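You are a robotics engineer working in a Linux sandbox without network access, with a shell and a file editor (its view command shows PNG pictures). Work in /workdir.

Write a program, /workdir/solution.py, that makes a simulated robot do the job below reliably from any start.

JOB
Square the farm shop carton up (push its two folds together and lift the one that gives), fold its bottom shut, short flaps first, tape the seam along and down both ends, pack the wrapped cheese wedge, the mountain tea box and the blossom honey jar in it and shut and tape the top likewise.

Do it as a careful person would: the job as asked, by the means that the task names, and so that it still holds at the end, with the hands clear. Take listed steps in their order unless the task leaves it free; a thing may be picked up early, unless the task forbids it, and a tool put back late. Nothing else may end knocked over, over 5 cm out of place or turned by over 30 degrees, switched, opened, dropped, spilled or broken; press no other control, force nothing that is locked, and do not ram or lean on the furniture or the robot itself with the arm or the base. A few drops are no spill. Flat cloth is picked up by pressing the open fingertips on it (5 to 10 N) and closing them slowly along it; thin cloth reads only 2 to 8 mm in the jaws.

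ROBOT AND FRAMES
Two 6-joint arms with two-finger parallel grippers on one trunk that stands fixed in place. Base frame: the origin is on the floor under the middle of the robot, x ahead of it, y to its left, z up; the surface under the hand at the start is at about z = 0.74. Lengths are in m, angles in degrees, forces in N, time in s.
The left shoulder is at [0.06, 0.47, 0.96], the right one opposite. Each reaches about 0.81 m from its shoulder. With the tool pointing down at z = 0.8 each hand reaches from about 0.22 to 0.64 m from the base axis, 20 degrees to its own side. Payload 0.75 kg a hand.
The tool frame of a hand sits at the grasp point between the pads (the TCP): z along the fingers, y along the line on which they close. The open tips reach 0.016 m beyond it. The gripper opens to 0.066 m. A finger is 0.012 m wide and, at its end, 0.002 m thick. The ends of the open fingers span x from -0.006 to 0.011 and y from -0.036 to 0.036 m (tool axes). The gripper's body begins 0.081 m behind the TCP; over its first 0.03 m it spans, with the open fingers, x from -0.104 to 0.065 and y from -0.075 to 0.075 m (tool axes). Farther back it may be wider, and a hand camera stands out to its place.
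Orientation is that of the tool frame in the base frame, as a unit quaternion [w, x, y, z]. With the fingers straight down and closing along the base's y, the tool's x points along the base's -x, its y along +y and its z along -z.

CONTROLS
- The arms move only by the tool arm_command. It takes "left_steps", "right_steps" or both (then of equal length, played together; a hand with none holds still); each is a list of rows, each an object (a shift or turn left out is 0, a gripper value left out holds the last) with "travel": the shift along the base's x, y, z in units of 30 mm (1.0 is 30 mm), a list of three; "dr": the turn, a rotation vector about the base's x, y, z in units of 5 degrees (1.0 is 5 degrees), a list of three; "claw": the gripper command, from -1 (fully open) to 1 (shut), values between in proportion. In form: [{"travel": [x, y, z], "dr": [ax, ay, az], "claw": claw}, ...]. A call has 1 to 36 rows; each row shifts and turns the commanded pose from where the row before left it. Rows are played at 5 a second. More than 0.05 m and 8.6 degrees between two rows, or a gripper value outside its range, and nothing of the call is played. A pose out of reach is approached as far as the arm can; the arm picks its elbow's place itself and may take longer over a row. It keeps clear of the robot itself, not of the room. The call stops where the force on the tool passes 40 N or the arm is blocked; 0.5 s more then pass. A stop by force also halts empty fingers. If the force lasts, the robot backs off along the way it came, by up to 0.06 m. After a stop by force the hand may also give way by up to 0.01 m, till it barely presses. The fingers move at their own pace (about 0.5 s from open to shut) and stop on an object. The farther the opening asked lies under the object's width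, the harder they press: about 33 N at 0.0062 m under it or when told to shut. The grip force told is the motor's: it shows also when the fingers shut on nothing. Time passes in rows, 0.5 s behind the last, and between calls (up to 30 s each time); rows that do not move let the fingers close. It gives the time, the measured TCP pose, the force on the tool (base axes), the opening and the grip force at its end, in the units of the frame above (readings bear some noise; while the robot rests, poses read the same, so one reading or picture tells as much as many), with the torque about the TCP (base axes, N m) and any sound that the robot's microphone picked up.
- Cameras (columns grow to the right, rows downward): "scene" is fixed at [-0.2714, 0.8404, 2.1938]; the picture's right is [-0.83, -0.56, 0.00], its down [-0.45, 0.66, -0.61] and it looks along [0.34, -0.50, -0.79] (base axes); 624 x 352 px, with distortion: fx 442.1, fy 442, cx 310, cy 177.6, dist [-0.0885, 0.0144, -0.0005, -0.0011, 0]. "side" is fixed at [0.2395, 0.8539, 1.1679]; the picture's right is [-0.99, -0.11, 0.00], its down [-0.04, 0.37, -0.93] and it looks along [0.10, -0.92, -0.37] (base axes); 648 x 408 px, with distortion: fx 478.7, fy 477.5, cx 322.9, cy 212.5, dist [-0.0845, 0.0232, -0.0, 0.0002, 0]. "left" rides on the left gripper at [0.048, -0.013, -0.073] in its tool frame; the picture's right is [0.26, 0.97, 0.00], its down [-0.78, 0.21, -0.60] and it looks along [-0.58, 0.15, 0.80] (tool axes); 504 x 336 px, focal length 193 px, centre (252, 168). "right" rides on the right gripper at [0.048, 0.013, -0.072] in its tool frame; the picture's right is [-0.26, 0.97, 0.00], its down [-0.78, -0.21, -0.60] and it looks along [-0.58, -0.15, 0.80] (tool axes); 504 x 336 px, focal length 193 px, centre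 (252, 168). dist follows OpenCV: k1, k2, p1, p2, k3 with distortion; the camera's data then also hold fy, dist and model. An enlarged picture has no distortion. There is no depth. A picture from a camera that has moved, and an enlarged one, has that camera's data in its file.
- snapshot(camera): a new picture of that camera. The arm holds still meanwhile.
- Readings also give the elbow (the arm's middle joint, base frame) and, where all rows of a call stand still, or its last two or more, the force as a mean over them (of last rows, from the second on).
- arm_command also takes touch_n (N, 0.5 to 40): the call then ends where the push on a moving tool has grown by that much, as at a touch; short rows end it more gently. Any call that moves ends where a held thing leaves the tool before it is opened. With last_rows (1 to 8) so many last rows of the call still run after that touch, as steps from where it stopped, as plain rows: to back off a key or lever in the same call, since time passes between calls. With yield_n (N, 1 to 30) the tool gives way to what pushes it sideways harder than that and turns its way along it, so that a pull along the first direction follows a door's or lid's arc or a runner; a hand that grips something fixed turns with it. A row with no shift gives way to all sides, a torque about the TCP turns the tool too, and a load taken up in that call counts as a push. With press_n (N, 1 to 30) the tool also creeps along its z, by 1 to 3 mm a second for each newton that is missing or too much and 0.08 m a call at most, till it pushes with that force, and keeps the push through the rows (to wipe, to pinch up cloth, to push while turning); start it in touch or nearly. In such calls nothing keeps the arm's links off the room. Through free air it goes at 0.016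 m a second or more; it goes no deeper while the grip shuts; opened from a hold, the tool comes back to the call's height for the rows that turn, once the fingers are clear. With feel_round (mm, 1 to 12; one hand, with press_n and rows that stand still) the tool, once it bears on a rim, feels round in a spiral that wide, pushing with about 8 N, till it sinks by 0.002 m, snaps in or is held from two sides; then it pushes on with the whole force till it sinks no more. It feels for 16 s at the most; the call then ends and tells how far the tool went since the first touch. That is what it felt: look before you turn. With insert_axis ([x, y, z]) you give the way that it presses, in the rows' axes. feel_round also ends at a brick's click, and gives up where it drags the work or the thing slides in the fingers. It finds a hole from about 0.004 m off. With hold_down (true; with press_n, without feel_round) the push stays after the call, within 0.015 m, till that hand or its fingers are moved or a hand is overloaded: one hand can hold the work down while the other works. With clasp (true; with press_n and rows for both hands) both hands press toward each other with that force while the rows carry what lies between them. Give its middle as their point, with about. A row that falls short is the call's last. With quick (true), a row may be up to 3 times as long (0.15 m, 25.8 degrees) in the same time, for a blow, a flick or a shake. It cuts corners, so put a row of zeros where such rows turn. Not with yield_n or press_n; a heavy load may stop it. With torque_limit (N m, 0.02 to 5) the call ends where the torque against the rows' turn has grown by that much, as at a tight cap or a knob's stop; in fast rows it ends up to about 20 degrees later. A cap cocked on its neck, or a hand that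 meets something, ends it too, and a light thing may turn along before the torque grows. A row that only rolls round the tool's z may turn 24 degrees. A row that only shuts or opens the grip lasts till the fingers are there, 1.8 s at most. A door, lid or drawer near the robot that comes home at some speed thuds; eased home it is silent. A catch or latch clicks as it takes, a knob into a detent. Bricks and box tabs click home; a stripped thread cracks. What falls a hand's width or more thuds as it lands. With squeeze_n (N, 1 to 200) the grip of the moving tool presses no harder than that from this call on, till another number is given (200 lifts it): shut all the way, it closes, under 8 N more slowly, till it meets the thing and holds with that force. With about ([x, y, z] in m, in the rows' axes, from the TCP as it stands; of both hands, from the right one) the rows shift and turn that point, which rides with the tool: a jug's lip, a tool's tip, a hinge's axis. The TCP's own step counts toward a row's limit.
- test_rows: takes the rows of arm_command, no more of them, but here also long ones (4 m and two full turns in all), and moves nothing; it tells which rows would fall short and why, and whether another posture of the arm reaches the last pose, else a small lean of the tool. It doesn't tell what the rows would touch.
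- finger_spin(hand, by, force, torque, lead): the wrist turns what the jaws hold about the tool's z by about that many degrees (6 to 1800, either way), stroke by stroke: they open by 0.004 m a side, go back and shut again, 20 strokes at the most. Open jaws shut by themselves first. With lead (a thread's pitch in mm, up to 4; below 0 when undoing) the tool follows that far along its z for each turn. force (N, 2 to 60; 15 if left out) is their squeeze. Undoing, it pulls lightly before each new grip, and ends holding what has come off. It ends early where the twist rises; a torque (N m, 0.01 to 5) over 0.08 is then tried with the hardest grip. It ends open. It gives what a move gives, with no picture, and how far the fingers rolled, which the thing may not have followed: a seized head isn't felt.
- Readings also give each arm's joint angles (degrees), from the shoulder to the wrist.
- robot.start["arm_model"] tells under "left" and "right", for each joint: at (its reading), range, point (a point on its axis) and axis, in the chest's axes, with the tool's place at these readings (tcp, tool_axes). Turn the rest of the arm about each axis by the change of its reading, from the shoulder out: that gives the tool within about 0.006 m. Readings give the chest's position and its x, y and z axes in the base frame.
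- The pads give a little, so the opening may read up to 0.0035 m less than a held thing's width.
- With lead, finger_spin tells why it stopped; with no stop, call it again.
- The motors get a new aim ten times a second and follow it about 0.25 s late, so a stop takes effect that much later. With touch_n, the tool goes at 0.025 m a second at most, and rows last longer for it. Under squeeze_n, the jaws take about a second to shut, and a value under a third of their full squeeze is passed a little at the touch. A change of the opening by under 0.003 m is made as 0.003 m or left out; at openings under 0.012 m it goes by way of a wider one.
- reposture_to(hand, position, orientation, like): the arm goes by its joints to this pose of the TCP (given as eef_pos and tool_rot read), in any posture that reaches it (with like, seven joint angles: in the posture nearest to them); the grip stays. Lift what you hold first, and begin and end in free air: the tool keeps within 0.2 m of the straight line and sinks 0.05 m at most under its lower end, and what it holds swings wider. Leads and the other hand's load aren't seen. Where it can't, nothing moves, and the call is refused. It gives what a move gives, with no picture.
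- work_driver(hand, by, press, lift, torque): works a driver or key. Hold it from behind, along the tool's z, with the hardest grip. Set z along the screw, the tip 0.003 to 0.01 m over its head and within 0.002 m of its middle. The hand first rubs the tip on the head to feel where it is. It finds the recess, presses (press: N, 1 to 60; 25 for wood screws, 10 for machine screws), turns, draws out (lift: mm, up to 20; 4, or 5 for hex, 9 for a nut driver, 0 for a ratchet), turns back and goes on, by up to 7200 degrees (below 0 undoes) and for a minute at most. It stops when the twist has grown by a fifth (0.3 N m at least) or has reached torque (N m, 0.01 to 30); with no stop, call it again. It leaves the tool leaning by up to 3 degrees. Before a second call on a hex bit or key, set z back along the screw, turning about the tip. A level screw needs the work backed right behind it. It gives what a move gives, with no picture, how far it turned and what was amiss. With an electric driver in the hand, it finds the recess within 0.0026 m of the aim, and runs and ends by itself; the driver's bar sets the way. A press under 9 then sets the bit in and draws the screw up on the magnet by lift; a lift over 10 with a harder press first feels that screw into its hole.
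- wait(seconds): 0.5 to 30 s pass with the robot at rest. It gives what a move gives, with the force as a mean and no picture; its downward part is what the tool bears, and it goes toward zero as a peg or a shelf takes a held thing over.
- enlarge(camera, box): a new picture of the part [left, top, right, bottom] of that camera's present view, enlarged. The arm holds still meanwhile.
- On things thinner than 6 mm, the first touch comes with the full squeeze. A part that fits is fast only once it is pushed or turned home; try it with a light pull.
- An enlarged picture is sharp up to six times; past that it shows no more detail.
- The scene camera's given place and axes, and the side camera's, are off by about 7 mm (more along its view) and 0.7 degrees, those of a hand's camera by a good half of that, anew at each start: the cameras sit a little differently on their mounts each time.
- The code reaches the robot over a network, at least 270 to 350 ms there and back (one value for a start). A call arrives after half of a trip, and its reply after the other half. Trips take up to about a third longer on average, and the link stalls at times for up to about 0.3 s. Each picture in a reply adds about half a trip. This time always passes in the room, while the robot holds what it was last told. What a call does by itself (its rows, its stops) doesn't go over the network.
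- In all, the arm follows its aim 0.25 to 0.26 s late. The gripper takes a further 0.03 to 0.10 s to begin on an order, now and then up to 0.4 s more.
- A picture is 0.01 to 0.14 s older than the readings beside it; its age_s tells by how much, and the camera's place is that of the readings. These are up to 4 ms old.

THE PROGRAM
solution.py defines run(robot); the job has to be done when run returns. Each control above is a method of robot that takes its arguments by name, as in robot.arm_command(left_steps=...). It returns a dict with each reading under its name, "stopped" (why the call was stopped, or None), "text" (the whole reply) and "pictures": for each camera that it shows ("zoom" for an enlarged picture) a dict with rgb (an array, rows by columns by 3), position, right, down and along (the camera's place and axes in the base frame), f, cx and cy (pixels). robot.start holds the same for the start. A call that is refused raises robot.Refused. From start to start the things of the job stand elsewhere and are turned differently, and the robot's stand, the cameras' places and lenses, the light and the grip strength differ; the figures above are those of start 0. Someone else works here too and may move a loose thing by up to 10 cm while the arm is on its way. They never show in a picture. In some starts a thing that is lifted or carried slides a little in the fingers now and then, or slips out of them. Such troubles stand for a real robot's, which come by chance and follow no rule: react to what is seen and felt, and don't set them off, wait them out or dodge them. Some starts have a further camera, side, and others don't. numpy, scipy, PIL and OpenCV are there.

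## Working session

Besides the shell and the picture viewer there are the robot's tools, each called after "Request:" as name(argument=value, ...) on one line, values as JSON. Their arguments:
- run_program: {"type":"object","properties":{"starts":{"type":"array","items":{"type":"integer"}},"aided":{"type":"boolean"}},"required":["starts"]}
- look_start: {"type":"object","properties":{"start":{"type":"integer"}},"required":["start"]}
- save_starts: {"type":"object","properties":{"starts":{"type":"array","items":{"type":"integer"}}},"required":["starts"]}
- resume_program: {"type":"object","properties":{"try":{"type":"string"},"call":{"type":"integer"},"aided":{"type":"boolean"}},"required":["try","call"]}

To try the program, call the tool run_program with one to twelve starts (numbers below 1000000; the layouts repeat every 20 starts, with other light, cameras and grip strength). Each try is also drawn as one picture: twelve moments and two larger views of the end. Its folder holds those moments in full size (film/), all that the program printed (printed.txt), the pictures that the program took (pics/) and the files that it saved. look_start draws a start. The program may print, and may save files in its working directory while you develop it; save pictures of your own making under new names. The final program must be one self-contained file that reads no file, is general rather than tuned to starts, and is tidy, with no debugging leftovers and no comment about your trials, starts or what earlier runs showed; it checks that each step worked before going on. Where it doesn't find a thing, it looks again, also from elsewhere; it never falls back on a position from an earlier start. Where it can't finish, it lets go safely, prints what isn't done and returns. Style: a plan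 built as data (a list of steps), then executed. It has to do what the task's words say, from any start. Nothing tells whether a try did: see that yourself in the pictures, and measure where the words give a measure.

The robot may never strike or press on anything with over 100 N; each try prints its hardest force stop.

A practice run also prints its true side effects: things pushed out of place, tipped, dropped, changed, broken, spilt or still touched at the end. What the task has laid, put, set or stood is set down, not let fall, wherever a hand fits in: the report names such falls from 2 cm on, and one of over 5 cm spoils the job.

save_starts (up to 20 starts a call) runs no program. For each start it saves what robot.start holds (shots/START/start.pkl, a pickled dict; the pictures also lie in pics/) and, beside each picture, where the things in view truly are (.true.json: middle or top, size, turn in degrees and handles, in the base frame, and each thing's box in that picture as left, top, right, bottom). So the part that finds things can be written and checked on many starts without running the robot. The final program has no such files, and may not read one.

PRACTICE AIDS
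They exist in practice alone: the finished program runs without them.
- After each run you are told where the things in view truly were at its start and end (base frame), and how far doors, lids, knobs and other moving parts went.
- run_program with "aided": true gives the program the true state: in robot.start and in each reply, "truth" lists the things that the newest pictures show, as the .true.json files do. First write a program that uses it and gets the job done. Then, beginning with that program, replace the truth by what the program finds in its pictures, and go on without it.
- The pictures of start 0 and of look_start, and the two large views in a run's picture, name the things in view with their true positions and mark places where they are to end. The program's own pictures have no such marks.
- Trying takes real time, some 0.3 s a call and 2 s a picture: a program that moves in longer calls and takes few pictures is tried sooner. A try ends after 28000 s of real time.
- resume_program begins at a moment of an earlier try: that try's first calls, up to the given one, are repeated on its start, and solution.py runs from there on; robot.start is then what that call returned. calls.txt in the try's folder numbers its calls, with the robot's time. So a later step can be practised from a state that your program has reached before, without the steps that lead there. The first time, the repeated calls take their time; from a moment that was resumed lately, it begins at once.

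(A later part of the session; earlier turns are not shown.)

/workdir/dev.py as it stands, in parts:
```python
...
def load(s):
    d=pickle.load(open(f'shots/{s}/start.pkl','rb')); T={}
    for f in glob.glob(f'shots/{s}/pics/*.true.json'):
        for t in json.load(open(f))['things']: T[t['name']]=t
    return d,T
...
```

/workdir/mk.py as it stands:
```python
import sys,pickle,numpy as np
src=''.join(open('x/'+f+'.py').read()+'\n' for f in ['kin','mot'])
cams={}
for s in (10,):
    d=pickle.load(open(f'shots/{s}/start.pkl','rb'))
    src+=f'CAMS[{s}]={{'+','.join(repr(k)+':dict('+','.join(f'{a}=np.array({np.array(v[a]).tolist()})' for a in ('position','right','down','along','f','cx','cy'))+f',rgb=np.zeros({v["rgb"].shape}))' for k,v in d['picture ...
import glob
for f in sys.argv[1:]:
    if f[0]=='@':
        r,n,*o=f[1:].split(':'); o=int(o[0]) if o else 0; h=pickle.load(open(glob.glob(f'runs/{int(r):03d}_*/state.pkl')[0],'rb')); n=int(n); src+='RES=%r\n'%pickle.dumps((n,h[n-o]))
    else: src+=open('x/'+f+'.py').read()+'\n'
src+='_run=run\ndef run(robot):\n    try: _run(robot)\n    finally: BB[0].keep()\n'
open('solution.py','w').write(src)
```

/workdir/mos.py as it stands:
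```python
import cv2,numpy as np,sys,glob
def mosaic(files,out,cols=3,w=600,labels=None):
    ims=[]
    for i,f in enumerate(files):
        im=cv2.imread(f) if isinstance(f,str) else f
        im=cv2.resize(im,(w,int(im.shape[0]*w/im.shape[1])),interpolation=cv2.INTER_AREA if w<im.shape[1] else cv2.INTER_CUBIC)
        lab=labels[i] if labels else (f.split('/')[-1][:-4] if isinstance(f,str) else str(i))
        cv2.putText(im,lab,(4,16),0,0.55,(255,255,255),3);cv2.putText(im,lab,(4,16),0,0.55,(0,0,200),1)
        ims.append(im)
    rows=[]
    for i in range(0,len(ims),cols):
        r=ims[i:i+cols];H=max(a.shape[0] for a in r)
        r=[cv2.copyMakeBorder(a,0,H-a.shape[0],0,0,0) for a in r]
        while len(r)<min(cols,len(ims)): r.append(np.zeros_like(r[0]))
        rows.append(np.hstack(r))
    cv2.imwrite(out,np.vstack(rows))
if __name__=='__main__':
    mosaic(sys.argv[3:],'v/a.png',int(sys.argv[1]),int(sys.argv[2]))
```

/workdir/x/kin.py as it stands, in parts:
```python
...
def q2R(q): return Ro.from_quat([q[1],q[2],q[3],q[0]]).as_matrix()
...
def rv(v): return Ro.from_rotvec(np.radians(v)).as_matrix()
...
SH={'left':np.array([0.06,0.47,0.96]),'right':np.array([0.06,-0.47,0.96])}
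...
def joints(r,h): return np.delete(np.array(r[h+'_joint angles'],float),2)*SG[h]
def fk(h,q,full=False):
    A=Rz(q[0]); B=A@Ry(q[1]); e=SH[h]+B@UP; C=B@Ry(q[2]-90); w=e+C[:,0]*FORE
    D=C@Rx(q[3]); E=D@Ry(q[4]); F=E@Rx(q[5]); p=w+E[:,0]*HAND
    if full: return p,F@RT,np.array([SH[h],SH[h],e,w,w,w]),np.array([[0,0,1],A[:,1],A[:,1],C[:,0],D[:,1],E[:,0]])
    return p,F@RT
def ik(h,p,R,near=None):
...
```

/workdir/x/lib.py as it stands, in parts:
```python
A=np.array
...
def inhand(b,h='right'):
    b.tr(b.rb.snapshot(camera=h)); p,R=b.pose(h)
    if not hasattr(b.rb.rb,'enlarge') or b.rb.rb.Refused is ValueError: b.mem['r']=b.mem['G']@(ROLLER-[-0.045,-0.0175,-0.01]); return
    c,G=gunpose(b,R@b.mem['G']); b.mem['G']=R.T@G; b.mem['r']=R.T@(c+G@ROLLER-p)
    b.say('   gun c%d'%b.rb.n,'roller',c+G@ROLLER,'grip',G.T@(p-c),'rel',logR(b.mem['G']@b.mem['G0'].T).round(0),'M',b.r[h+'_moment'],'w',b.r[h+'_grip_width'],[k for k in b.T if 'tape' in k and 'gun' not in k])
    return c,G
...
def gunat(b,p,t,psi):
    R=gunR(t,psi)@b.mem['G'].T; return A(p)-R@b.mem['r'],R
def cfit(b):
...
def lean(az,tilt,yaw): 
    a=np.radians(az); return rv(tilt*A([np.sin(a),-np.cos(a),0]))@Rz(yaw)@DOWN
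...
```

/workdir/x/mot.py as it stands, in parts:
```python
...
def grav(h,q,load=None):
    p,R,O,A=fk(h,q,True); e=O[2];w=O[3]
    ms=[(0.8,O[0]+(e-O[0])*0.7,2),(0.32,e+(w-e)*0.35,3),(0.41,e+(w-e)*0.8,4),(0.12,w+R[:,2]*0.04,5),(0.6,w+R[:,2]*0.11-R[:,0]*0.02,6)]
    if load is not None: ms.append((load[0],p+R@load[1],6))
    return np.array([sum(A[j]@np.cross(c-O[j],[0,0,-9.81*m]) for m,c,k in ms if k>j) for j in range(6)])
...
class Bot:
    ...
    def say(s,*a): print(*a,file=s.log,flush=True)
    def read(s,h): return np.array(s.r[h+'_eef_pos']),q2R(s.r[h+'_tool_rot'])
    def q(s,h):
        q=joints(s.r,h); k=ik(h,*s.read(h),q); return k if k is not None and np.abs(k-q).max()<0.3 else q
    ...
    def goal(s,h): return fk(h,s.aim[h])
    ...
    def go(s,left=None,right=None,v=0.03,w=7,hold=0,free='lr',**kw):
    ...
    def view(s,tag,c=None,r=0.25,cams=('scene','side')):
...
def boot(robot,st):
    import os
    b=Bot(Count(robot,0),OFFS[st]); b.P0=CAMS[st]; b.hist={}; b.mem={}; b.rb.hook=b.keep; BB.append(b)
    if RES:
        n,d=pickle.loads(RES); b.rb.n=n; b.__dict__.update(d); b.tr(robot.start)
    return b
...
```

Request:
resume_program(try="031_start10", call=199, aided=true)

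```text
start 10: the program ran to its end; ended at 454 s after 23 calls; force stops 0; side effects: parcel back bottom is still touched; parcel gun is still touched; picture: runs/032_start10/film.png
truly, at the start (base frame, m): farm shop carton middle [0.375, -0.125, 0.742], turned -90.0 degrees; wrapped cheese wedge middle [0.377, 0.276, 0.76], turned -153.0 degrees; farm shop carton inside top [0.33, -0.125, 0.818], turned -90.0 degrees; mountain tea box middle [0.527, 0.107, 0.76], turned -171.0 degrees; blossom honey jar middle [0.384, 0.109, 0.771], turned -175.0 degrees; farm shop carton left bottom flap middle [0.29, -0.09, 0.748], turned to 0.0 degrees (shut 90.0, open 0.0); farm shop carton left wall middle [0.375, -0.09, 0.748], turned to 2.0 degrees (shut 90.0, open 0.0); farm shop carton front bottom flap middle [0.286, -0.125, 0.742], turned to 0.0 degrees (shut 90.0, open 0.0); farm shop carton left top flap middle [0.46, -0.09, 0.748], turned to 0.0 degrees (shut 90.0, open 0.0); farm shop carton front top flap middle [0.464, -0.125, 0.742], turned to 0.0 degrees (shut 90.0, open 0.0); farm shop carton back bottom flap middle [0.286, -0.275, 0.751], turned to 0.0 degrees (shut 90.0, open 0.0); farm shop carton back wall middle [0.375, -0.275, 0.751], turned to 178.0 degrees (shut 90.0, open 0.0); farm shop carton right bottom flap middle [0.29, -0.31, 0.744], turned to -0.0 degrees (shut 90.0, open 0.0); farm shop carton right wall middle [0.375, -0.31, 0.744], turned to 2.0 degrees (shut 90.0, open 0.0); farm shop carton back top flap middle [0.464, -0.275, 0.751], turned to 0.0 degrees (shut 90.0, open 0.0); farm shop carton right top flap middle [0.46, -0.31, 0.744], turned to -0.0 degrees (shut 90.0, open 0.0)
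truly, at the end (base frame, m): farm shop carton middle [0.371, -0.122, 0.866], turned -1.0 degrees; wrapped cheese wedge middle [0.441, 0.368, 0.76], turned 180.0 degrees; farm shop carton inside top [0.373, -0.045, 0.911], turned -1.0 degrees; mountain tea box middle [0.58, 0.296, 0.76], turned -171.0 degrees; blossom honey jar middle [0.3, 0.38, 0.771], turned -145.0 degrees; farm shop carton left bottom flap middle [0.296, -0.042, 0.913], turned to 90.7 degrees (shut 90.0, open 0.0); farm shop carton left wall middle [0.258, -0.043, 0.866], turned to 92.0 degrees (shut 90.0, open 0.0); farm shop carton back bottom flap middle [0.368, -0.006, 0.917], turned to 90.3 degrees (shut 90.0, open 0.0); red tape gun middle [0.364, -0.048, 1.121], turned 2.0 degrees; farm shop carton front bottom flap middle [0.372, -0.083, 0.917], turned to 90.4 degrees (shut 90.0, open 0.0); farm shop carton back wall middle [0.369, 0.032, 0.866], turned to 88.0 degrees (shut 90.0, open 0.0); farm shop carton right bottom flap middle [0.443, -0.048, 0.911], turned to 92.9 degrees (shut 90.0, open 0.0); farm shop carton left top flap middle [0.258, -0.042, 0.781], turned to 0.0 degrees (shut 90.0, open 0.0); farm shop carton back top flap middle [0.369, 0.033, 0.778], turned to -0.9 degrees (shut 90.0, open 0.0); farm shop carton front top flap middle [0.371, -0.119, 0.778], turned to 4.1 degrees (shut 90.0, open 0.0); farm shop carton right wall middle [0.482, -0.047, 0.866], turned to 92.1 degrees (shut 90.0, open 0.0)
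truly, parts that move: farm shop carton left bottom flap turns from 90 (shut) to 0 (open) degrees: 0 at the start, 0 to 90.8 on the way, 90.7 at the end; farm shop carton left wall turns from 90 (shut) to 0 (open) degrees: 2 at the start, 2 to 92.1 on the way, 92 at the end; farm shop carton front bottom flap turns from 90 (shut) to 0 (open) degrees: 0 at the start, 0 to 90.4 on the way, 90.4 at the end; farm shop carton left top flap turns from 90 (shut) to 0 (open) degrees: 0 at the start, 0 to 0 on the way, 0 at the end; farm shop carton front top flap turns from 90 (shut) to 0 (open) degrees: 0 at the start, 0 to 4.4 on the way, 4.1 at the end; farm shop carton back bottom flap turns from 90 (shut) to 0 (open) degrees: 0 at the start, 0 to 90.3 on the way, 90.3 at the end; farm shop carton back wall turns from 90 (shut) to 0 (open) degrees: 178 at the start, 87.9 to 178 on the way, 88 at the end; farm shop carton right bottom flap turns from 90 (shut) to 0 (open) degrees: -0 at the start, -0 to 92.9 on the way, 92.9 at the end
```

```bash
cd /workdir; cat runs/032_start10/log.txt; python3 mos.py 3 600 runs/032_start10/v0*.png
```

```text
 c200 r [ 0.42  -0.027  1.141] e [ 1.9 -1.9  5.7] [ 0.2  0.  -0.1] F [ -9.  -9. -10.] w 0.0217 q [ 46  15  67  17  56 -63]
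 c201 r [ 0.421 -0.027  1.121] e [ 2.9 -1.4  0.7] [-0.1  0.2 -0.2] F [8. 8. 1.] w 0.0217 q [ 46  15  71  17  53 -64]
clock: 432.4 | left_eef_pos: [0.2961, -0.0378, 0.9321] | left_tool_rot: [0.014, 0.967, 0.003, 0.253] | left_wrist_force: [0.9, 1.4, 6.5] | left_mean force: [-0.37, 2.04, 7.6] | left_moment: [0.14, -0.08, 0.02] | left_grip_width: 0.0399 | left_finger_force: 0.1 | left_joint angles: [74.6, 36.8, 0.0, 64.5, -29.5, 71.3, -97.3] | left_elbow: [0.1199, 0.2511, 1.165] | right_eef_pos: [0.4166, -0.0301, 1.1158] | right_tool_rot: [-0.367, 0.735, -0.563, -0.089] | right_wrist_force: [7.8, 7.9, 1.0] | right_mean force: [7.7, 8.02, 1.63] | right_moment: [-0.21, 0.31, 0.07] | right_grip_width: 0.0217 | right_finger_force: 23.6 | right_join
   gun c202 roller [ 0.465 -0.05   0.93 ] grip [-0.051 -0.016 -0.022] rel [ -0. -47.  -1.] M [-0.21, 0.31, 0.07] w 0.0217 []
 c203 r [ 0.42  -0.026  1.12 ] e [ 2.3 -1.6  3.9] [-0.3 -0.5  0. ] F [11. 10.  1.] w 0.0217 q [ 47  14  73  16  50 -63]
clock: 434.7 | left_eef_pos: [0.2961, -0.0377, 0.9318] | left_tool_rot: [0.012, 0.967, 0.003, 0.253] | left_wrist_force: [0.6, 2.0, 6.7] | left_mean force: [0.24, 1.81, 6.73] | left_moment: [0.17, -0.06, 0.06] | left_grip_width: 0.04 | left_finger_force: 0.5 | left_joint angles: [74.6, 36.8, 0.0, 64.5, -29.5, 71.3, -97.3] | left_elbow: [0.1199, 0.2511, 1.165] | right_eef_pos: [0.4162, -0.0292, 1.1149] | right_tool_rot: [-0.378, 0.727, -0.567, -0.082] | right_wrist_force: [11.3, 10.2, 1.4] | right_mean force: [10.37, 10.22, 2.11] | right_moment: [-0.05, 0.3, 0.1] | right_grip_width: 0.0217 | right_finger_force: 23.1 | right_joi
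   gun c204 roller [ 0.467 -0.048  0.93 ] grip [-0.05  -0.017 -0.021] rel [  1. -46.  -0.] M [-0.05, 0.3, 0.1] w 0.0217 []
 c205 r [ 0.418 -0.025  1.119] e [ 0.8 -0.5  8.7] [ 0.5 -1.2  0.4] F [ 4.  6. -0.] w 0.0217 q [ 47  14  74  18  49 -66]
clock: 437.2 | left_eef_pos: [0.2963, -0.0377, 0.9317] | left_tool_rot: [0.013, 0.967, 0.002, 0.253] | left_wrist_force: [0.3, 1.7, 7.2] | left_mean force: [-0.18, 2.34, 6.86] | left_moment: [0.2, -0.04, 0.03] | left_grip_width: 0.04 | left_finger_force: 0.5 | left_joint angles: [74.6, 36.8, 0.0, 64.5, -29.5, 71.3, -97.4] | left_elbow: [0.1199, 0.2511, 1.165] | right_eef_pos: [0.4138, -0.0281, 1.1135] | right_tool_rot: [-0.383, 0.734, -0.554, -0.085] | right_wrist_force: [4.3, 6.1, -0.1] | right_mean force: [6.14, 7.17, 1.51] | right_moment: [0.12, -0.19, -0.06] | right_grip_width: 0.0217 | right_finger_force: 23.3 | right_joi
   gun c206 roller [ 0.469 -0.045  0.929] grip [-0.051 -0.016 -0.021] rel [ -1. -47.  -1.] M [0.12, -0.19, -0.06] w 0.0217 []
 c207 r [ 0.418 -0.026  1.119] e [ 0.  -1.2 13.2] [ 0.9 -1.6  0.5] F [7. 9. 6.] w 0.0217 q [ 47  13  76  17  47 -64]
clock: 439.4 | left_eef_pos: [0.2963, -0.0377, 0.9317] | left_tool_rot: [0.012, 0.967, 0.001, 0.253] | left_wrist_force: [0.3, 1.7, 6.1] | left_mean force: [0.19, 1.87, 7.35] | left_moment: [0.21, -0.06, 0.01] | left_grip_width: 0.04 | left_finger_force: 0.9 | left_joint angles: [74.6, 36.8, 0.0, 64.5, -29.5, 71.3, -97.5] | left_elbow: [0.1202, 0.2508, 1.1638] | right_eef_pos: [0.4134, -0.0288, 1.1135] | right_tool_rot: [-0.393, 0.725, -0.56, -0.083] | right_wrist_force: [7.3, 8.6, 5.6] | right_mean force: [7.85, 8.27, 5.26] | right_moment: [-0.24, 0.21, 0.07] | right_grip_width: 0.0217 | right_finger_force: 23.0 | right_joint
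   gun c208 roller [ 0.47  -0.045  0.93 ] grip [-0.051 -0.017 -0.021] rel [  1. -46.  -0.] M [-0.24, 0.21, 0.07] w 0.0217 []
 c209 r [ 0.382 -0.028  1.118] e [ 4.8 -3.1 12.9] [ 0.6 -2.   0.4] F [8. 8. 4.] w 0.0217 q [ 50   8  82  16  45 -64]
   gun c210 roller [ 0.434 -0.045  0.93 ] grip [-0.05  -0.017 -0.021] rel [  1. -46.   0.] M [-0.29, -0.04, 0.12] w 0.0217 []
  CARTON c211 [ 0.37  -0.045  0.866] X [-1.    0.02 -0.  ] Z [ 0.  0. -1.] th 92.1 bbf=90 btf=-1 fbf=90 ftf=4 lbf=91 rbf=93
# a c212 [0.371, -0.122, 0.866] -1.0 90 bbf=90 btf=-1 fbf=90 ftf=4 lbf=91 rbf=93 rw=92
   things {}
 c213 r [ 0.332 -0.028  1.118] e [ 4.4 -2.7 12.6] [ 0.3 -2.3  0.9] F [7. 9. 4.] w 0.0217 q [ 56   2  90  10  42 -56]
   gun c214 roller [ 0.386 -0.048  0.93 ] grip [-0.05  -0.016 -0.021] rel [  1. -46.  -0.] M [-0.25, 0.12, 0.1] w 0.0217 []
  CARTON c215 [ 0.37  -0.045  0.866] X [-1.    0.02  0.  ] Z [-0.  0. -1.] th 92.1 bbf=90 btf=-1 fbf=90 ftf=4 lbf=91 rbf=93
# b c217 [0.371, -0.122, 0.866] -1.0 90 bbf=90 btf=-1 fbf=90 ftf=4 lbf=91 rbf=93 rw=92
   things {}
 c218 r [ 0.328 -0.028  1.16 ] e [-0.  -3.1  9.7] [ 0.6 -0.8  0.1] F [ -4.  -6. -11.] w 0.0217 q [ 56   2  82   8  50 -52]
   gun c219 roller [ 0.375 -0.046  0.969] grip [-0.051 -0.017 -0.021] rel [  1. -46.   1.] M [0.32, 0.14, -0.04] w 0.0217 []
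  CARTON c220 [ 0.37  -0.045  0.866] X [-1.    0.02  0.  ] Z [-0.  0. -1.] th 92.1 bbf=90 btf=-1 fbf=90 ftf=4 lbf=91 rbf=93
# c c222 [0.371, -0.122, 0.866] -1.0 90 bbf=90 btf=-1 fbf=90 ftf=4 lbf=91 rbf=93 rw=92
   things {}
```

View /workdir/v/a.png

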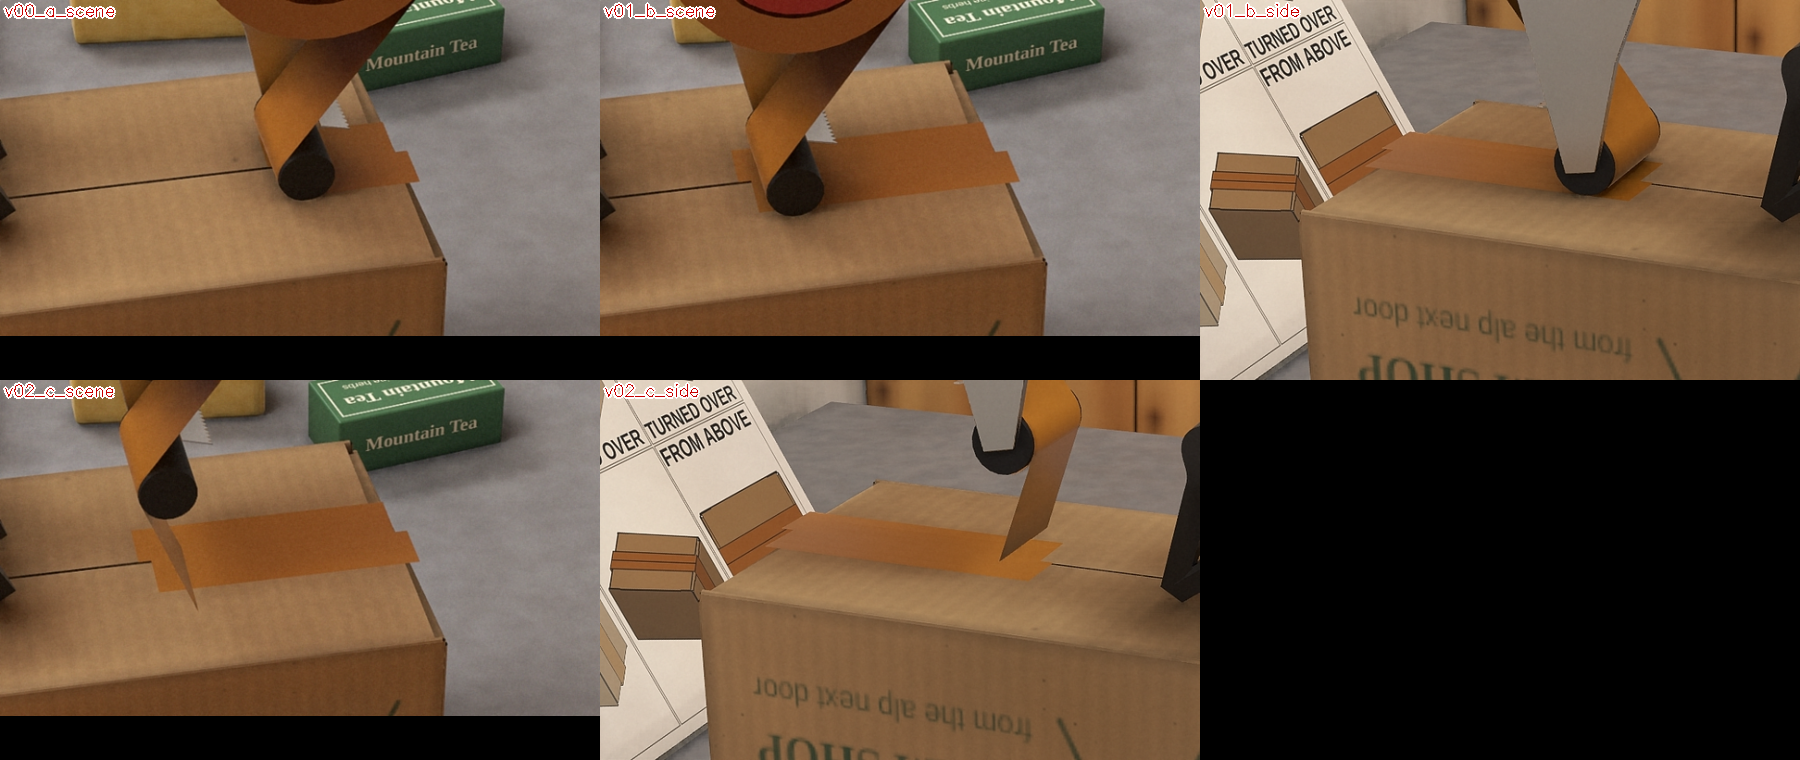

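```bash
cd /workdir
cat > x/e21.py <<'E'
def run(robot):
    b=boot(robot,10); T=[-1,0,0]; b.load['right']=(0.4,A([0.04,0,0.05])); y=-0.046; xw=0.4835; zt=0.9195
    V=lambda tag,x,cams=('scene',): (inhand(b),cfit(b),b.view(tag,[x,y,0.91],0.12,cams=cams))
    p,R=b.goal('left'); b.go(left=(p+[0,0,-0.004],R),v=0.004,hold=1,free='')
    for k in range(5):
        b.go(right=gunat(b,[xw+0.002-0.005*k,y,0.876],T,78),v=0.003,hold=2,free=''); b.say('  mean',b.r['right_mean force'],b.r['left_mean force'],b.r['text'].split('right_elbow')[-1][-200:].replace('\n',' | ')); V('p%d'%k,xw,('right',))
    b.go(right=gunat(b,[xw-0.018,y,0.915],T,76),v=0.005,hold=1,free=''); V('up',xw,('right','scene'))
    b.go(right=[gunat(b,[xw-0.012,y,0.922],T,72),gunat(b,[xw-0.012,y,0.925],T,70),gunat(b,[xw-0.03,y,0.92],T,68)],v=0.004,hold=1,free=''); V('edge',xw)
    b.go(right=gunat(b,[xw-0.1,y,0.918],T,66),v=0.005,hold=1,free=''); V('mid',xw-0.05,('scene','right'))
E
python3 mk.py lib e21 @31:187
```

```text
(no output)
```

Request:
resume_program(try="031_start10", call=187, aided=true)

```text
start 10: the program ran to its end; ended at 444 s after 35 calls; force stops 0; side effects: parcel back bottom is still touched; parcel front bottom is still touched; parcel gun is still touched; picture: runs/033_start10/film.png
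truly, at the start (base frame, m): farm shop carton middle [0.375, -0.125, 0.742], turned -90.0 degrees; wrapped cheese wedge middle [0.377, 0.276, 0.76], turned -153.0 degrees; farm shop carton inside top [0.33, -0.125, 0.818], turned -90.0 degrees; mountain tea box middle [0.527, 0.107, 0.76], turned -171.0 degrees; blossom honey jar middle [0.384, 0.109, 0.771], turned -175.0 degrees; farm shop carton left bottom flap middle [0.29, -0.09, 0.748], turned to 0.0 degrees (shut 90.0, open 0.0); farm shop carton left wall middle [0.375, -0.09, 0.748], turned to 2.0 degrees (shut 90.0, open 0.0); farm shop carton front bottom flap middle [0.286, -0.125, 0.742], turned to 0.0 degrees (shut 90.0, open 0.0); farm shop carton left top flap middle [0.46, -0.09, 0.748], turned to 0.0 degrees (shut 90.0, open 0.0); farm shop carton front top flap middle [0.464, -0.125, 0.742], turned to 0.0 degrees (shut 90.0, open 0.0); farm shop carton back bottom flap middle [0.286, -0.275, 0.751], turned to 0.0 degrees (shut 90.0, open 0.0); farm shop carton back wall middle [0.375, -0.275, 0.751], turned to 178.0 degrees (shut 90.0, open 0.0); farm shop carton right bottom flap middle [0.29, -0.31, 0.744], turned to -0.0 degrees (shut 90.0, open 0.0); farm shop carton right wall middle [0.375, -0.31, 0.744], turned to 2.0 degrees (shut 90.0, open 0.0); farm shop carton back top flap middle [0.464, -0.275, 0.751], turned to 0.0 degrees (shut 90.0, open 0.0); farm shop carton right top flap middle [0.46, -0.31, 0.744], turned to -0.0 degrees (shut 90.0, open 0.0)
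truly, at the end (base frame, m): farm shop carton middle [0.37, -0.122, 0.866], turned -2.0 degrees; wrapped cheese wedge middle [0.441, 0.368, 0.76], turned 180.0 degrees; farm shop carton inside top [0.372, -0.045, 0.911], turned -2.0 degrees; mountain tea box middle [0.58, 0.296, 0.76], turned -171.0 degrees; blossom honey jar middle [0.3, 0.38, 0.771], turned -145.0 degrees; farm shop carton left bottom flap middle [0.295, -0.041, 0.913], turned to 90.8 degrees (shut 90.0, open 0.0); farm shop carton left wall middle [0.257, -0.042, 0.866], turned to 92.1 degrees (shut 90.0, open 0.0); farm shop carton back bottom flap middle [0.367, -0.006, 0.917], turned to 90.4 degrees (shut 90.0, open 0.0); red tape gun middle [0.375, -0.046, 1.08], turned 0.0 degrees; farm shop carton front bottom flap middle [0.371, -0.083, 0.917], turned to 90.4 degrees (shut 90.0, open 0.0); farm shop carton back wall middle [0.369, 0.032, 0.866], turned to 87.9 degrees (shut 90.0, open 0.0); farm shop carton right bottom flap middle [0.443, -0.048, 0.911], turned to 92.9 degrees (shut 90.0, open 0.0); farm shop carton left top flap middle [0.257, -0.041, 0.781], turned to 0.0 degrees (shut 90.0, open 0.0); farm shop carton back top flap middle [0.369, 0.032, 0.778], turned to -0.3 degrees (shut 90.0, open 0.0); farm shop carton front top flap middle [0.37, -0.119, 0.778], turned to 3.2 degrees (shut 90.0, open 0.0); farm shop carton right wall middle [0.481, -0.048, 0.866], turned to 92.1 degrees (shut 90.0, open 0.0)
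truly, parts that move: farm shop carton left bottom flap turns from 90 (shut) to 0 (open) degrees: 0 at the start, 0 to 90.8 on the way, 90.8 at the end; farm shop carton left wall turns from 90 (shut) to 0 (open) degrees: 2 at the start, 2 to 92.1 on the way, 92.1 at the end; farm shop carton front bottom flap turns from 90 (shut) to 0 (open) degrees: 0 at the start, 0 to 90.4 on the way, 90.4 at the end; farm shop carton left top flap turns from 90 (shut) to 0 (open) degrees: 0 at the start, 0 to 0 on the way, 0 at the end; farm shop carton front top flap turns from 90 (shut) to 0 (open) degrees: 0 at the start, 0 to 4.4 on the way, 3.2 at the end; farm shop carton back bottom flap turns from 90 (shut) to 0 (open) degrees: 0 at the start, 0 to 90.4 on the way, 90.4 at the end; farm shop carton back wall turns from 90 (shut) to 0 (open) degrees: 178 at the start, 87.9 to 178 on the way, 87.9 at the end; farm shop carton right bottom flap turns from 90 (shut) to 0 (open) degrees: -0 at the start, -0 to 92.9 on the way, 92.9 at the end
```

```bash
cd /workdir; cut -c1-200 runs/033_start10/log.txt; python3 mos.py 4 480 runs/033_start10/v0*.png
```

```text
 c188 l [ 0.297 -0.037  0.933] e [ 6.1 -1.  12.4] [-1.  -1.6 -0.1] F [ 1. -3. 14.] w 0.0396 q [-75  37  65  30  71  97]
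 c189 r [ 0.486 -0.028  1.068] e [ 5.2 -3.2 -4.9] [-0.9 -0.9  0.7] F [12.  9. -4.] w 0.0217 q [ 39  30  55  26  64 -67]
  mean [14.14, 10.54, -2.72] [1.0, -2.83, 13.55] : [0.218, -0.343, 1.1888] | right joints allow a turn about the tool's z of: [240.0, -110.0] | chest position: [0.0001, 0.0001, 0.9601] | chest axes: [
   gun c190 roller [ 0.495 -0.053  0.872] grip [-0.051 -0.015 -0.021] rel [  1. -47.  -0.] M [0.19, -0.43, -0.08] w 0.0217 []
  CARTON c191 [ 0.37  -0.044  0.866] X [-1.    0.02 -0.  ] Z [ 0. -0. -1.] th 92.1 bbf=90 fbf=90 ftf=4 lbf=91 rbf=93
# p0 c192 [0.371, -0.121, 0.866] -1.0 90 bbf=90 fbf=90 ftf=4 lbf=91 rbf=93 rw=92
 c193 r [ 0.485 -0.029  1.069] e [ 8.5 -4.8 -3.7] [-0.8 -1.5  0.6] F [20. 13.  0.] w 0.0217 q [ 39  30  56  26  63 -67]
  mean [19.04, 13.43, -0.3] [-0.81, 4.75, 10.73] : [0.216, -0.3451, 1.1922] | right joints allow a turn about the tool's z of: [240.0, -110.0] | chest position: [0.0001, 0.0001, 0.9601] | chest axes: 
   gun c194 roller [ 0.495 -0.054  0.873] grip [-0.051 -0.015 -0.021] rel [  1. -47.  -1.] M [-0.09, -0.11, 0.23] w 0.0217 []
  CARTON c195 [ 0.37  -0.044  0.866] X [-1.    0.02 -0.  ] Z [ 0. -0. -1.] th 92.0 bbf=90 fbf=90 ftf=4 lbf=91 rbf=93
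# p1 c196 [0.371, -0.121, 0.866] -1.0 90 bbf=90 fbf=90 ftf=4 lbf=91 rbf=93 rw=92
 c197 r [ 0.482 -0.031  1.07 ] e [10.6 -6.2 -2.5] [-0.9 -2.   0.5] F [17. 10. -1.] w 0.0217 q [ 39  29  57  26  63 -67]
  mean [18.46, 11.92, -0.29] [-0.49, 4.54, 10.85] : [0.213, -0.3468, 1.195] | right joints allow a turn about the tool's z of: [240.0, -110.0] | chest position: [0.0001, 0.0001, 0.9601] | chest axes: 
   gun c198 roller [ 0.495 -0.056  0.874] grip [-0.052 -0.015 -0.022] rel [  1. -47.  -1.] M [0.05, -0.17, 0.2] w 0.0217 []
  CARTON c199 [ 0.37  -0.044  0.866] X [-1.    0.02 -0.  ] Z [ 0. -0. -1.] th 92.0 bbf=90 fbf=90 ftf=4 lbf=91 rbf=93
# p2 c200 [0.371, -0.121, 0.866] -1.0 90 bbf=90 fbf=90 ftf=4 lbf=91 rbf=93 rw=92
 c201 r [ 0.478 -0.033  1.071] e [12.  -9.  -1.9] [-1.  -2.2  0.8] F [19. 12. -1.] w 0.0217 q [ 39  27  59  26  62 -67]
  mean [19.14, 12.16, -0.63] [-0.18, 3.75, 10.5] : [0.2092, -0.35, 1.1978] | right joints allow a turn about the tool's z of: [240.0, -110.0] | chest position: [0.0001, 0.0001, 0.9601] | chest axes: [
   gun c202 roller [ 0.494 -0.058  0.875] grip [-0.052 -0.015 -0.021] rel [  1. -47.  -2.] M [-0.12, -0.32, 0.19] w 0.0217 []
  CARTON c203 [ 0.369 -0.045  0.866] X [-1.    0.03 -0.  ] Z [ 0. -0. -1.] th 92.1 bbf=90 fbf=90 ftf=3 lbf=91 rbf=93
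# p3 c204 [0.37, -0.122, 0.866] -2.0 90 bbf=90 fbf=90 ftf=3 lbf=91 rbf=93 rw=92
 c205 r [ 0.474 -0.035  1.071] e [ 13.1 -10.3  -1.7] [-1.  -2.5  0.8] F [18. 11. -1.] w 0.0221 q [ 39  27  60  27  62 -67]
  mean [18.45, 11.76, -0.6] [-0.37, 2.97, 11.24] : [0.2059, -0.3519, 1.2009] | right joints allow a turn about the tool's z of: [240.0, -110.0] | chest position: [0.0001, 0.0001, 0.9601] | chest axes:
   gun c206 roller [ 0.494 -0.06   0.875] grip [-0.052 -0.015 -0.021] rel [  2. -47.  -4.] M [-0.16, -0.6, 0.08] w 0.0221 []
  CARTON c207 [ 0.369 -0.045  0.866] X [-1.    0.03 -0.  ] Z [ 0. -0. -1.] th 92.1 bbf=90 fbf=90 ftf=3 lbf=91 rbf=93
# p4 c208 [0.37, -0.122, 0.866] -2.0 90 bbf=90 fbf=90 ftf=3 lbf=91 rbf=93 rw=92
 c209 r [ 0.466 -0.032  1.118] e [11.2 -7.1  6.2] [-0.2 -2.7  0.4] F [ 0. -3. -9.] w 0.0221 q [ 40  27  52  24  69 -62]
   gun c210 roller [ 0.49  -0.053  0.923] grip [-0.051 -0.015 -0.021] rel [  3. -47.  -5.] M [0.33, -0.59, -0.02] w 0.0221 []
  CARTON c211 [ 0.369 -0.045  0.866] X [-1.    0.03 -0.  ] Z [ 0. -0. -1.] th 92.1 bbf=90 fbf=90 ftf=3 lbf=91 rbf=93
# up c213 [0.37, -0.122, 0.866] -2.0 90 bbf=90 fbf=90 ftf=3 lbf=91 rbf=93 rw=92
 c214 r [ 0.418 -0.024  1.123] e [2.9 0.4 9.2] [ 0.3 -1.5  0.3] F [11.  9.  4.] w 0.0221 q [ 45  16  68  20  58 -62]
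   gun c215 roller [ 0.459 -0.045  0.929] grip [-0.052 -0.015 -0.021] rel [  2. -47.  -4.] M [-0.1, 0.18, 0.14] w 0.0221 []
  CARTON c216 [ 0.369 -0.045  0.866] X [-1.    0.03  0.  ] Z [-0. -0. -1.] th 92.1 bbf=90 fbf=90 ftf=3 lbf=91 rbf=93
# edge c217 [0.37, -0.122, 0.866] -2.0 90 bbf=90 fbf=90 ftf=3 lbf=91 rbf=93 rw=92
 c218 r [ 0.34  -0.025  1.12 ] e [ 1.9 -0.2  9.9] [ 0.1 -1.5  0.4] F [ 8. 10.  4.] w 0.0219 q [ 54   4  85  12  47 -54]
   gun c219 roller [ 0.389 -0.046  0.929] grip [-0.052 -0.016 -0.021] rel [  2. -46.  -3.] M [-0.17, 0.14, 0.09] w 0.0219 []
  CARTON c220 [ 0.369 -0.045  0.866] X [-1.    0.03  0.  ] Z [-0. -0. -1.] th 92.1 bbf=90 fbf=90 ftf=3 lbf=91 rbf=93
# mid c222 [0.37, -0.122, 0.866] -2.0 90 bbf=90 fbf=90 ftf=3 lbf=91 rbf=93 rw=92
```

View /workdir/v/a.png

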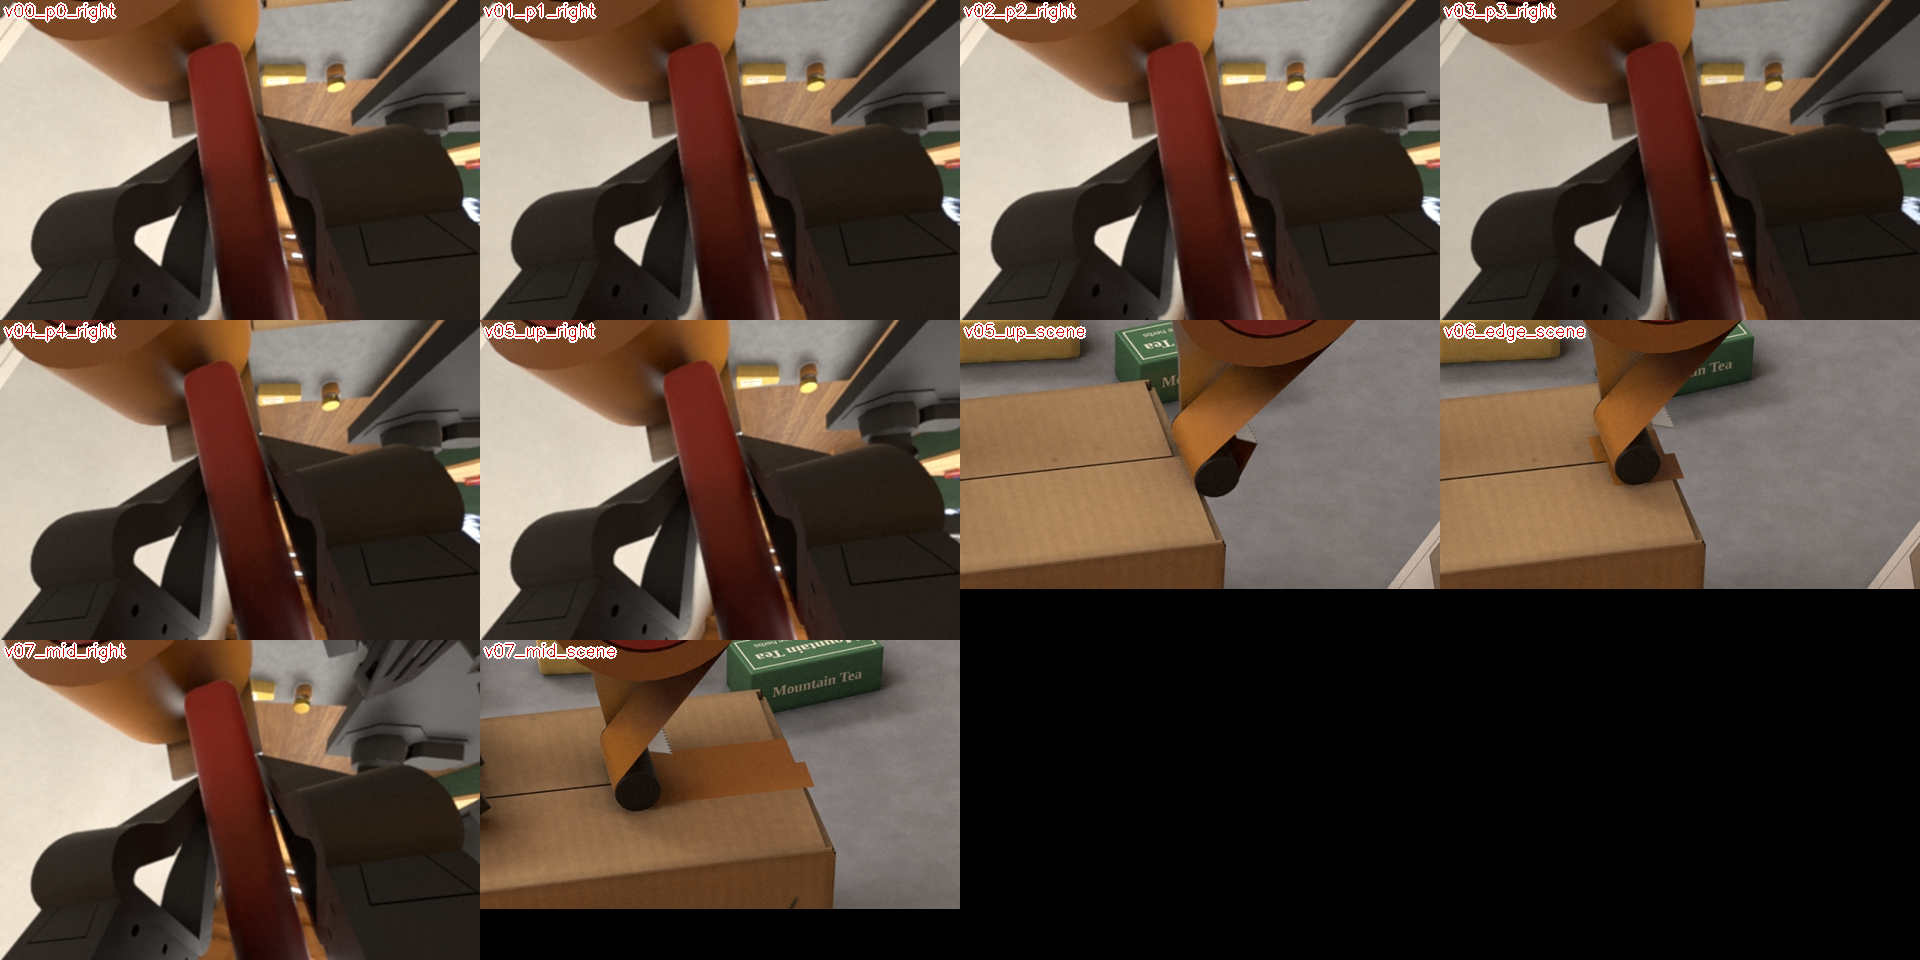

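```bash
cd /workdir
cat > x/e22.py <<'E'
def run(robot):
    b=boot(robot,10); rng=np.random.default_rng(0); D=[]
    true={h:b.read(h) for h in SH}
    rb=b.rb.rb
    class W:
        start=rb.start; Refused=rb.Refused
        def arm_command(s,**k):
            r=rb.arm_command(**k)
            for h in SH:
                for row in k.get(h+'_steps',[]):
                    true[h]=(true[h][0]+0.03*A(row.get('travel',[0,0,0])),rv(5*A(row.get('dr',[0,0,0])))@true[h][1])
            D.append((dict(true),{a:v for a,v in r.items() if a not in('pictures','truth')})); return r
    b.rb.rb=W(); b.verbose=False
    for k in range(45):
        P={}
        for h,s in(('left',1),('right',-1)):
            while 1:
                p=A([rng.uniform(.3,.5),s*rng.uniform(.15,.5),rng.uniform(.92,1.1)]); R=lean(rng.uniform(-180,180),rng.uniform(0,40),rng.uniform(-50,50)); q=ik(h,p,R,b.aim[h])
                if q is not None and q[2]>45 and 20<q[4]<100: break
            P[h]=(p,R)
        b.go(**P,hold=4,v=0.04,w=8)
        if b.r['stopped']: break
    pickle.dump(D,open('kp.pkl','wb'))
E
python3 mk.py lib e22
```

```text
(no output)
```

Request:
run_program(starts=[10])

```text
start 10: the program ran to its end; ended at 143 s after 45 calls; force stops 0; side effects: none; picture: runs/034_start10/film.png
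truly, at the start (base frame, m): farm shop carton middle [0.375, -0.125, 0.742], turned -90.0 degrees; wrapped cheese wedge middle [0.377, 0.276, 0.76], turned -153.0 degrees; farm shop carton inside top [0.33, -0.125, 0.818], turned -90.0 degrees; mountain tea box middle [0.527, 0.107, 0.76], turned -171.0 degrees; blossom honey jar middle [0.384, 0.109, 0.771], turned -175.0 degrees; farm shop carton left bottom flap middle [0.29, -0.09, 0.748], turned to 0.0 degrees (shut 90.0, open 0.0); farm shop carton left wall middle [0.375, -0.09, 0.748], turned to 2.0 degrees (shut 90.0, open 0.0); farm shop carton front bottom flap middle [0.286, -0.125, 0.742], turned to 0.0 degrees (shut 90.0, open 0.0); farm shop carton left top flap middle [0.46, -0.09, 0.748], turned to 0.0 degrees (shut 90.0, open 0.0); farm shop carton front top flap middle [0.464, -0.125, 0.742], turned to 0.0 degrees (shut 90.0, open 0.0); farm shop carton back bottom flap middle [0.286, -0.275, 0.751], turned to 0.0 degrees (shut 90.0, open 0.0); farm shop carton back wall middle [0.375, -0.275, 0.751], turned to 178.0 degrees (shut 90.0, open 0.0); farm shop carton right bottom flap middle [0.29, -0.31, 0.744], turned to -0.0 degrees (shut 90.0, open 0.0); farm shop carton right wall middle [0.375, -0.31, 0.744], turned to 2.0 degrees (shut 90.0, open 0.0); farm shop carton back top flap middle [0.464, -0.275, 0.751], turned to 0.0 degrees (shut 90.0, open 0.0); farm shop carton right top flap middle [0.46, -0.31, 0.744], turned to -0.0 degrees (shut 90.0, open 0.0)
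truly, at the end (base frame, m): farm shop carton middle [0.375, -0.125, 0.742], turned -90.0 degrees; wrapped cheese wedge middle [0.377, 0.276, 0.76], turned -153.0 degrees; farm shop carton inside top [0.33, -0.125, 0.818], turned -90.0 degrees; mountain tea box middle [0.527, 0.107, 0.76], turned -171.0 degrees; blossom honey jar middle [0.384, 0.109, 0.771], turned -175.0 degrees; red tape gun middle [0.394, -0.536, 0.769], turned 10.0 degrees; farm shop carton right bottom flap middle [0.29, -0.31, 0.744], turned to -0.0 degrees (shut 90.0, open 0.0); farm shop carton right wall middle [0.375, -0.31, 0.744], turned to 2.0 degrees (shut 90.0, open 0.0); farm shop carton back bottom flap middle [0.286, -0.275, 0.751], turned to 0.0 degrees (shut 90.0, open 0.0); farm shop carton back wall middle [0.375, -0.275, 0.751], turned to 178.0 degrees (shut 90.0, open 0.0); farm shop carton right top flap middle [0.46, -0.31, 0.744], turned to -0.0 degrees (shut 90.0, open 0.0); farm shop carton back top flap middle [0.464, -0.275, 0.751], turned to 0.0 degrees (shut 90.0, open 0.0); farm shop carton front bottom flap middle [0.286, -0.125, 0.742], turned to 0.0 degrees (shut 90.0, open 0.0); farm shop carton front top flap middle [0.464, -0.125, 0.742], turned to 0.0 degrees (shut 90.0, open 0.0); farm shop carton left bottom flap middle [0.29, -0.09, 0.748], turned to 0.0 degrees (shut 90.0, open 0.0); farm shop carton left wall middle [0.375, -0.09, 0.748], turned to 2.0 degrees (shut 90.0, open 0.0)
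truly, parts that move: farm shop carton left bottom flap turns from 90 (shut) to 0 (open) degrees: 0 at the start, 0 to 0 on the way, 0 at the end; farm shop carton left wall turns from 90 (shut) to 0 (open) degrees: 2 at the start, 2 to 2 on the way, 2 at the end; farm shop carton front bottom flap turns from 90 (shut) to 0 (open) degrees: 0 at the start, 0 to 0 on the way, 0 at the end; farm shop carton left top flap turns from 90 (shut) to 0 (open) degrees: 0 at the start, 0 to 0 on the way, 0 at the end; farm shop carton front top flap turns from 90 (shut) to 0 (open) degrees: 0 at the start, 0 to 0 on the way, 0 at the end; farm shop carton back bottom flap turns from 90 (shut) to 0 (open) degrees: 0 at the start, 0 to 0 on the way, 0 at the end; farm shop carton back wall turns from 90 (shut) to 0 (open) degrees: 178 at the start, 178 to 178 on the way, 178 at the end; farm shop carton right bottom flap turns from 90 (shut) to 0 (open) degrees: -0 at the start, -0 to -0 on the way, -0 at the end
```

```bash
cd /workdir; cat > kp.py <<'E'
import pickle,numpy as np
exec(open('x/kin.py').read()); exec(open('x/mot.py').read())
D=pickle.load(open('runs/034_start10/kp.pkl','rb'))
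for h in SH:
    E=[];T=[];G=[]
    for tr,r in D:
        q0=joints(r,h); q=ik(h,np.array(r[h+'_eef_pos']),q2R(r[h+'_tool_rot']),q0); qc=ik(h,*tr[h],q)
        p,R,O,A=fk(h,q,True); F=np.array(r.get(h+'_mean force',r[h+'_wrist_force'])); M=np.array(r[h+'_moment'])
        T.append([A[j]@(M+np.cross(p-O[j],F)) for j in range(6)]); E.append(qc-q); G.append(grav(h,q))
    E=np.array(E);T=np.array(T);G=np.array(G)
    for j in range(6):
        X=np.c_[T[:,j],G[:,j],np.ones(len(T))]; c=np.linalg.lstsq(X,E[:,j],rcond=None)[0]
        print(h,j,'deg/Nm',c,'res',(X@c-E[:,j]).std().round(3),'sdE',E[:,j].std().round(2),'sdT',T[:,j].std().round(2),'meanT',T[:,j].mean().round(2))
E
python3 kp.py
```

```text
left 0 deg/Nm [ 0.117  0.    -0.099] res 0.273 sdE 0.28 sdT 0.47 meanT -0.09
left 1 deg/Nm [-0.364  0.135 -0.358] res 0.564 sdE 0.66 sdT 0.96 meanT 0.35
left 2 deg/Nm [-0.174  0.9   -3.06 ] res 0.574 sdE 0.75 sdT 2.45 meanT 0.67
left 3 deg/Nm [-0.516  0.566  0.412] res 0.554 sdE 0.57 sdT 0.28 meanT 0.04
left 4 deg/Nm [ 0.091 -0.677 -0.372] res 0.521 sdE 0.56 sdT 1.43 meanT 0.32
left 5 deg/Nm [ -4.214 -12.225  -0.32 ] res 0.489 sdE 0.63 sdT 0.03 meanT -0.01
right 0 deg/Nm [0.108 0.    0.26 ] res 0.29 sdE 0.29 sdT 0.4 meanT -0.02
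right 1 deg/Nm [-0.368  0.124 -0.397] res 0.545 sdE 0.62 sdT 0.68 meanT 0.19
right 2 deg/Nm [-0.165  0.472 -1.263] res 0.526 sdE 0.63 sdT 1.99 meanT 0.23
right 3 deg/Nm [-0.107 -0.078 -0.615] res 0.597 sdE 0.6 sdT 0.18 meanT 0.02
right 4 deg/Nm [ 0.123 -0.56  -0.544] res 0.561 sdE 0.59 sdT 1.19 meanT 0.11
right 5 deg/Nm [  3.609 -14.031   0.439] res 0.468 sdE 0.63 sdT 0.03 meanT -0.01
```

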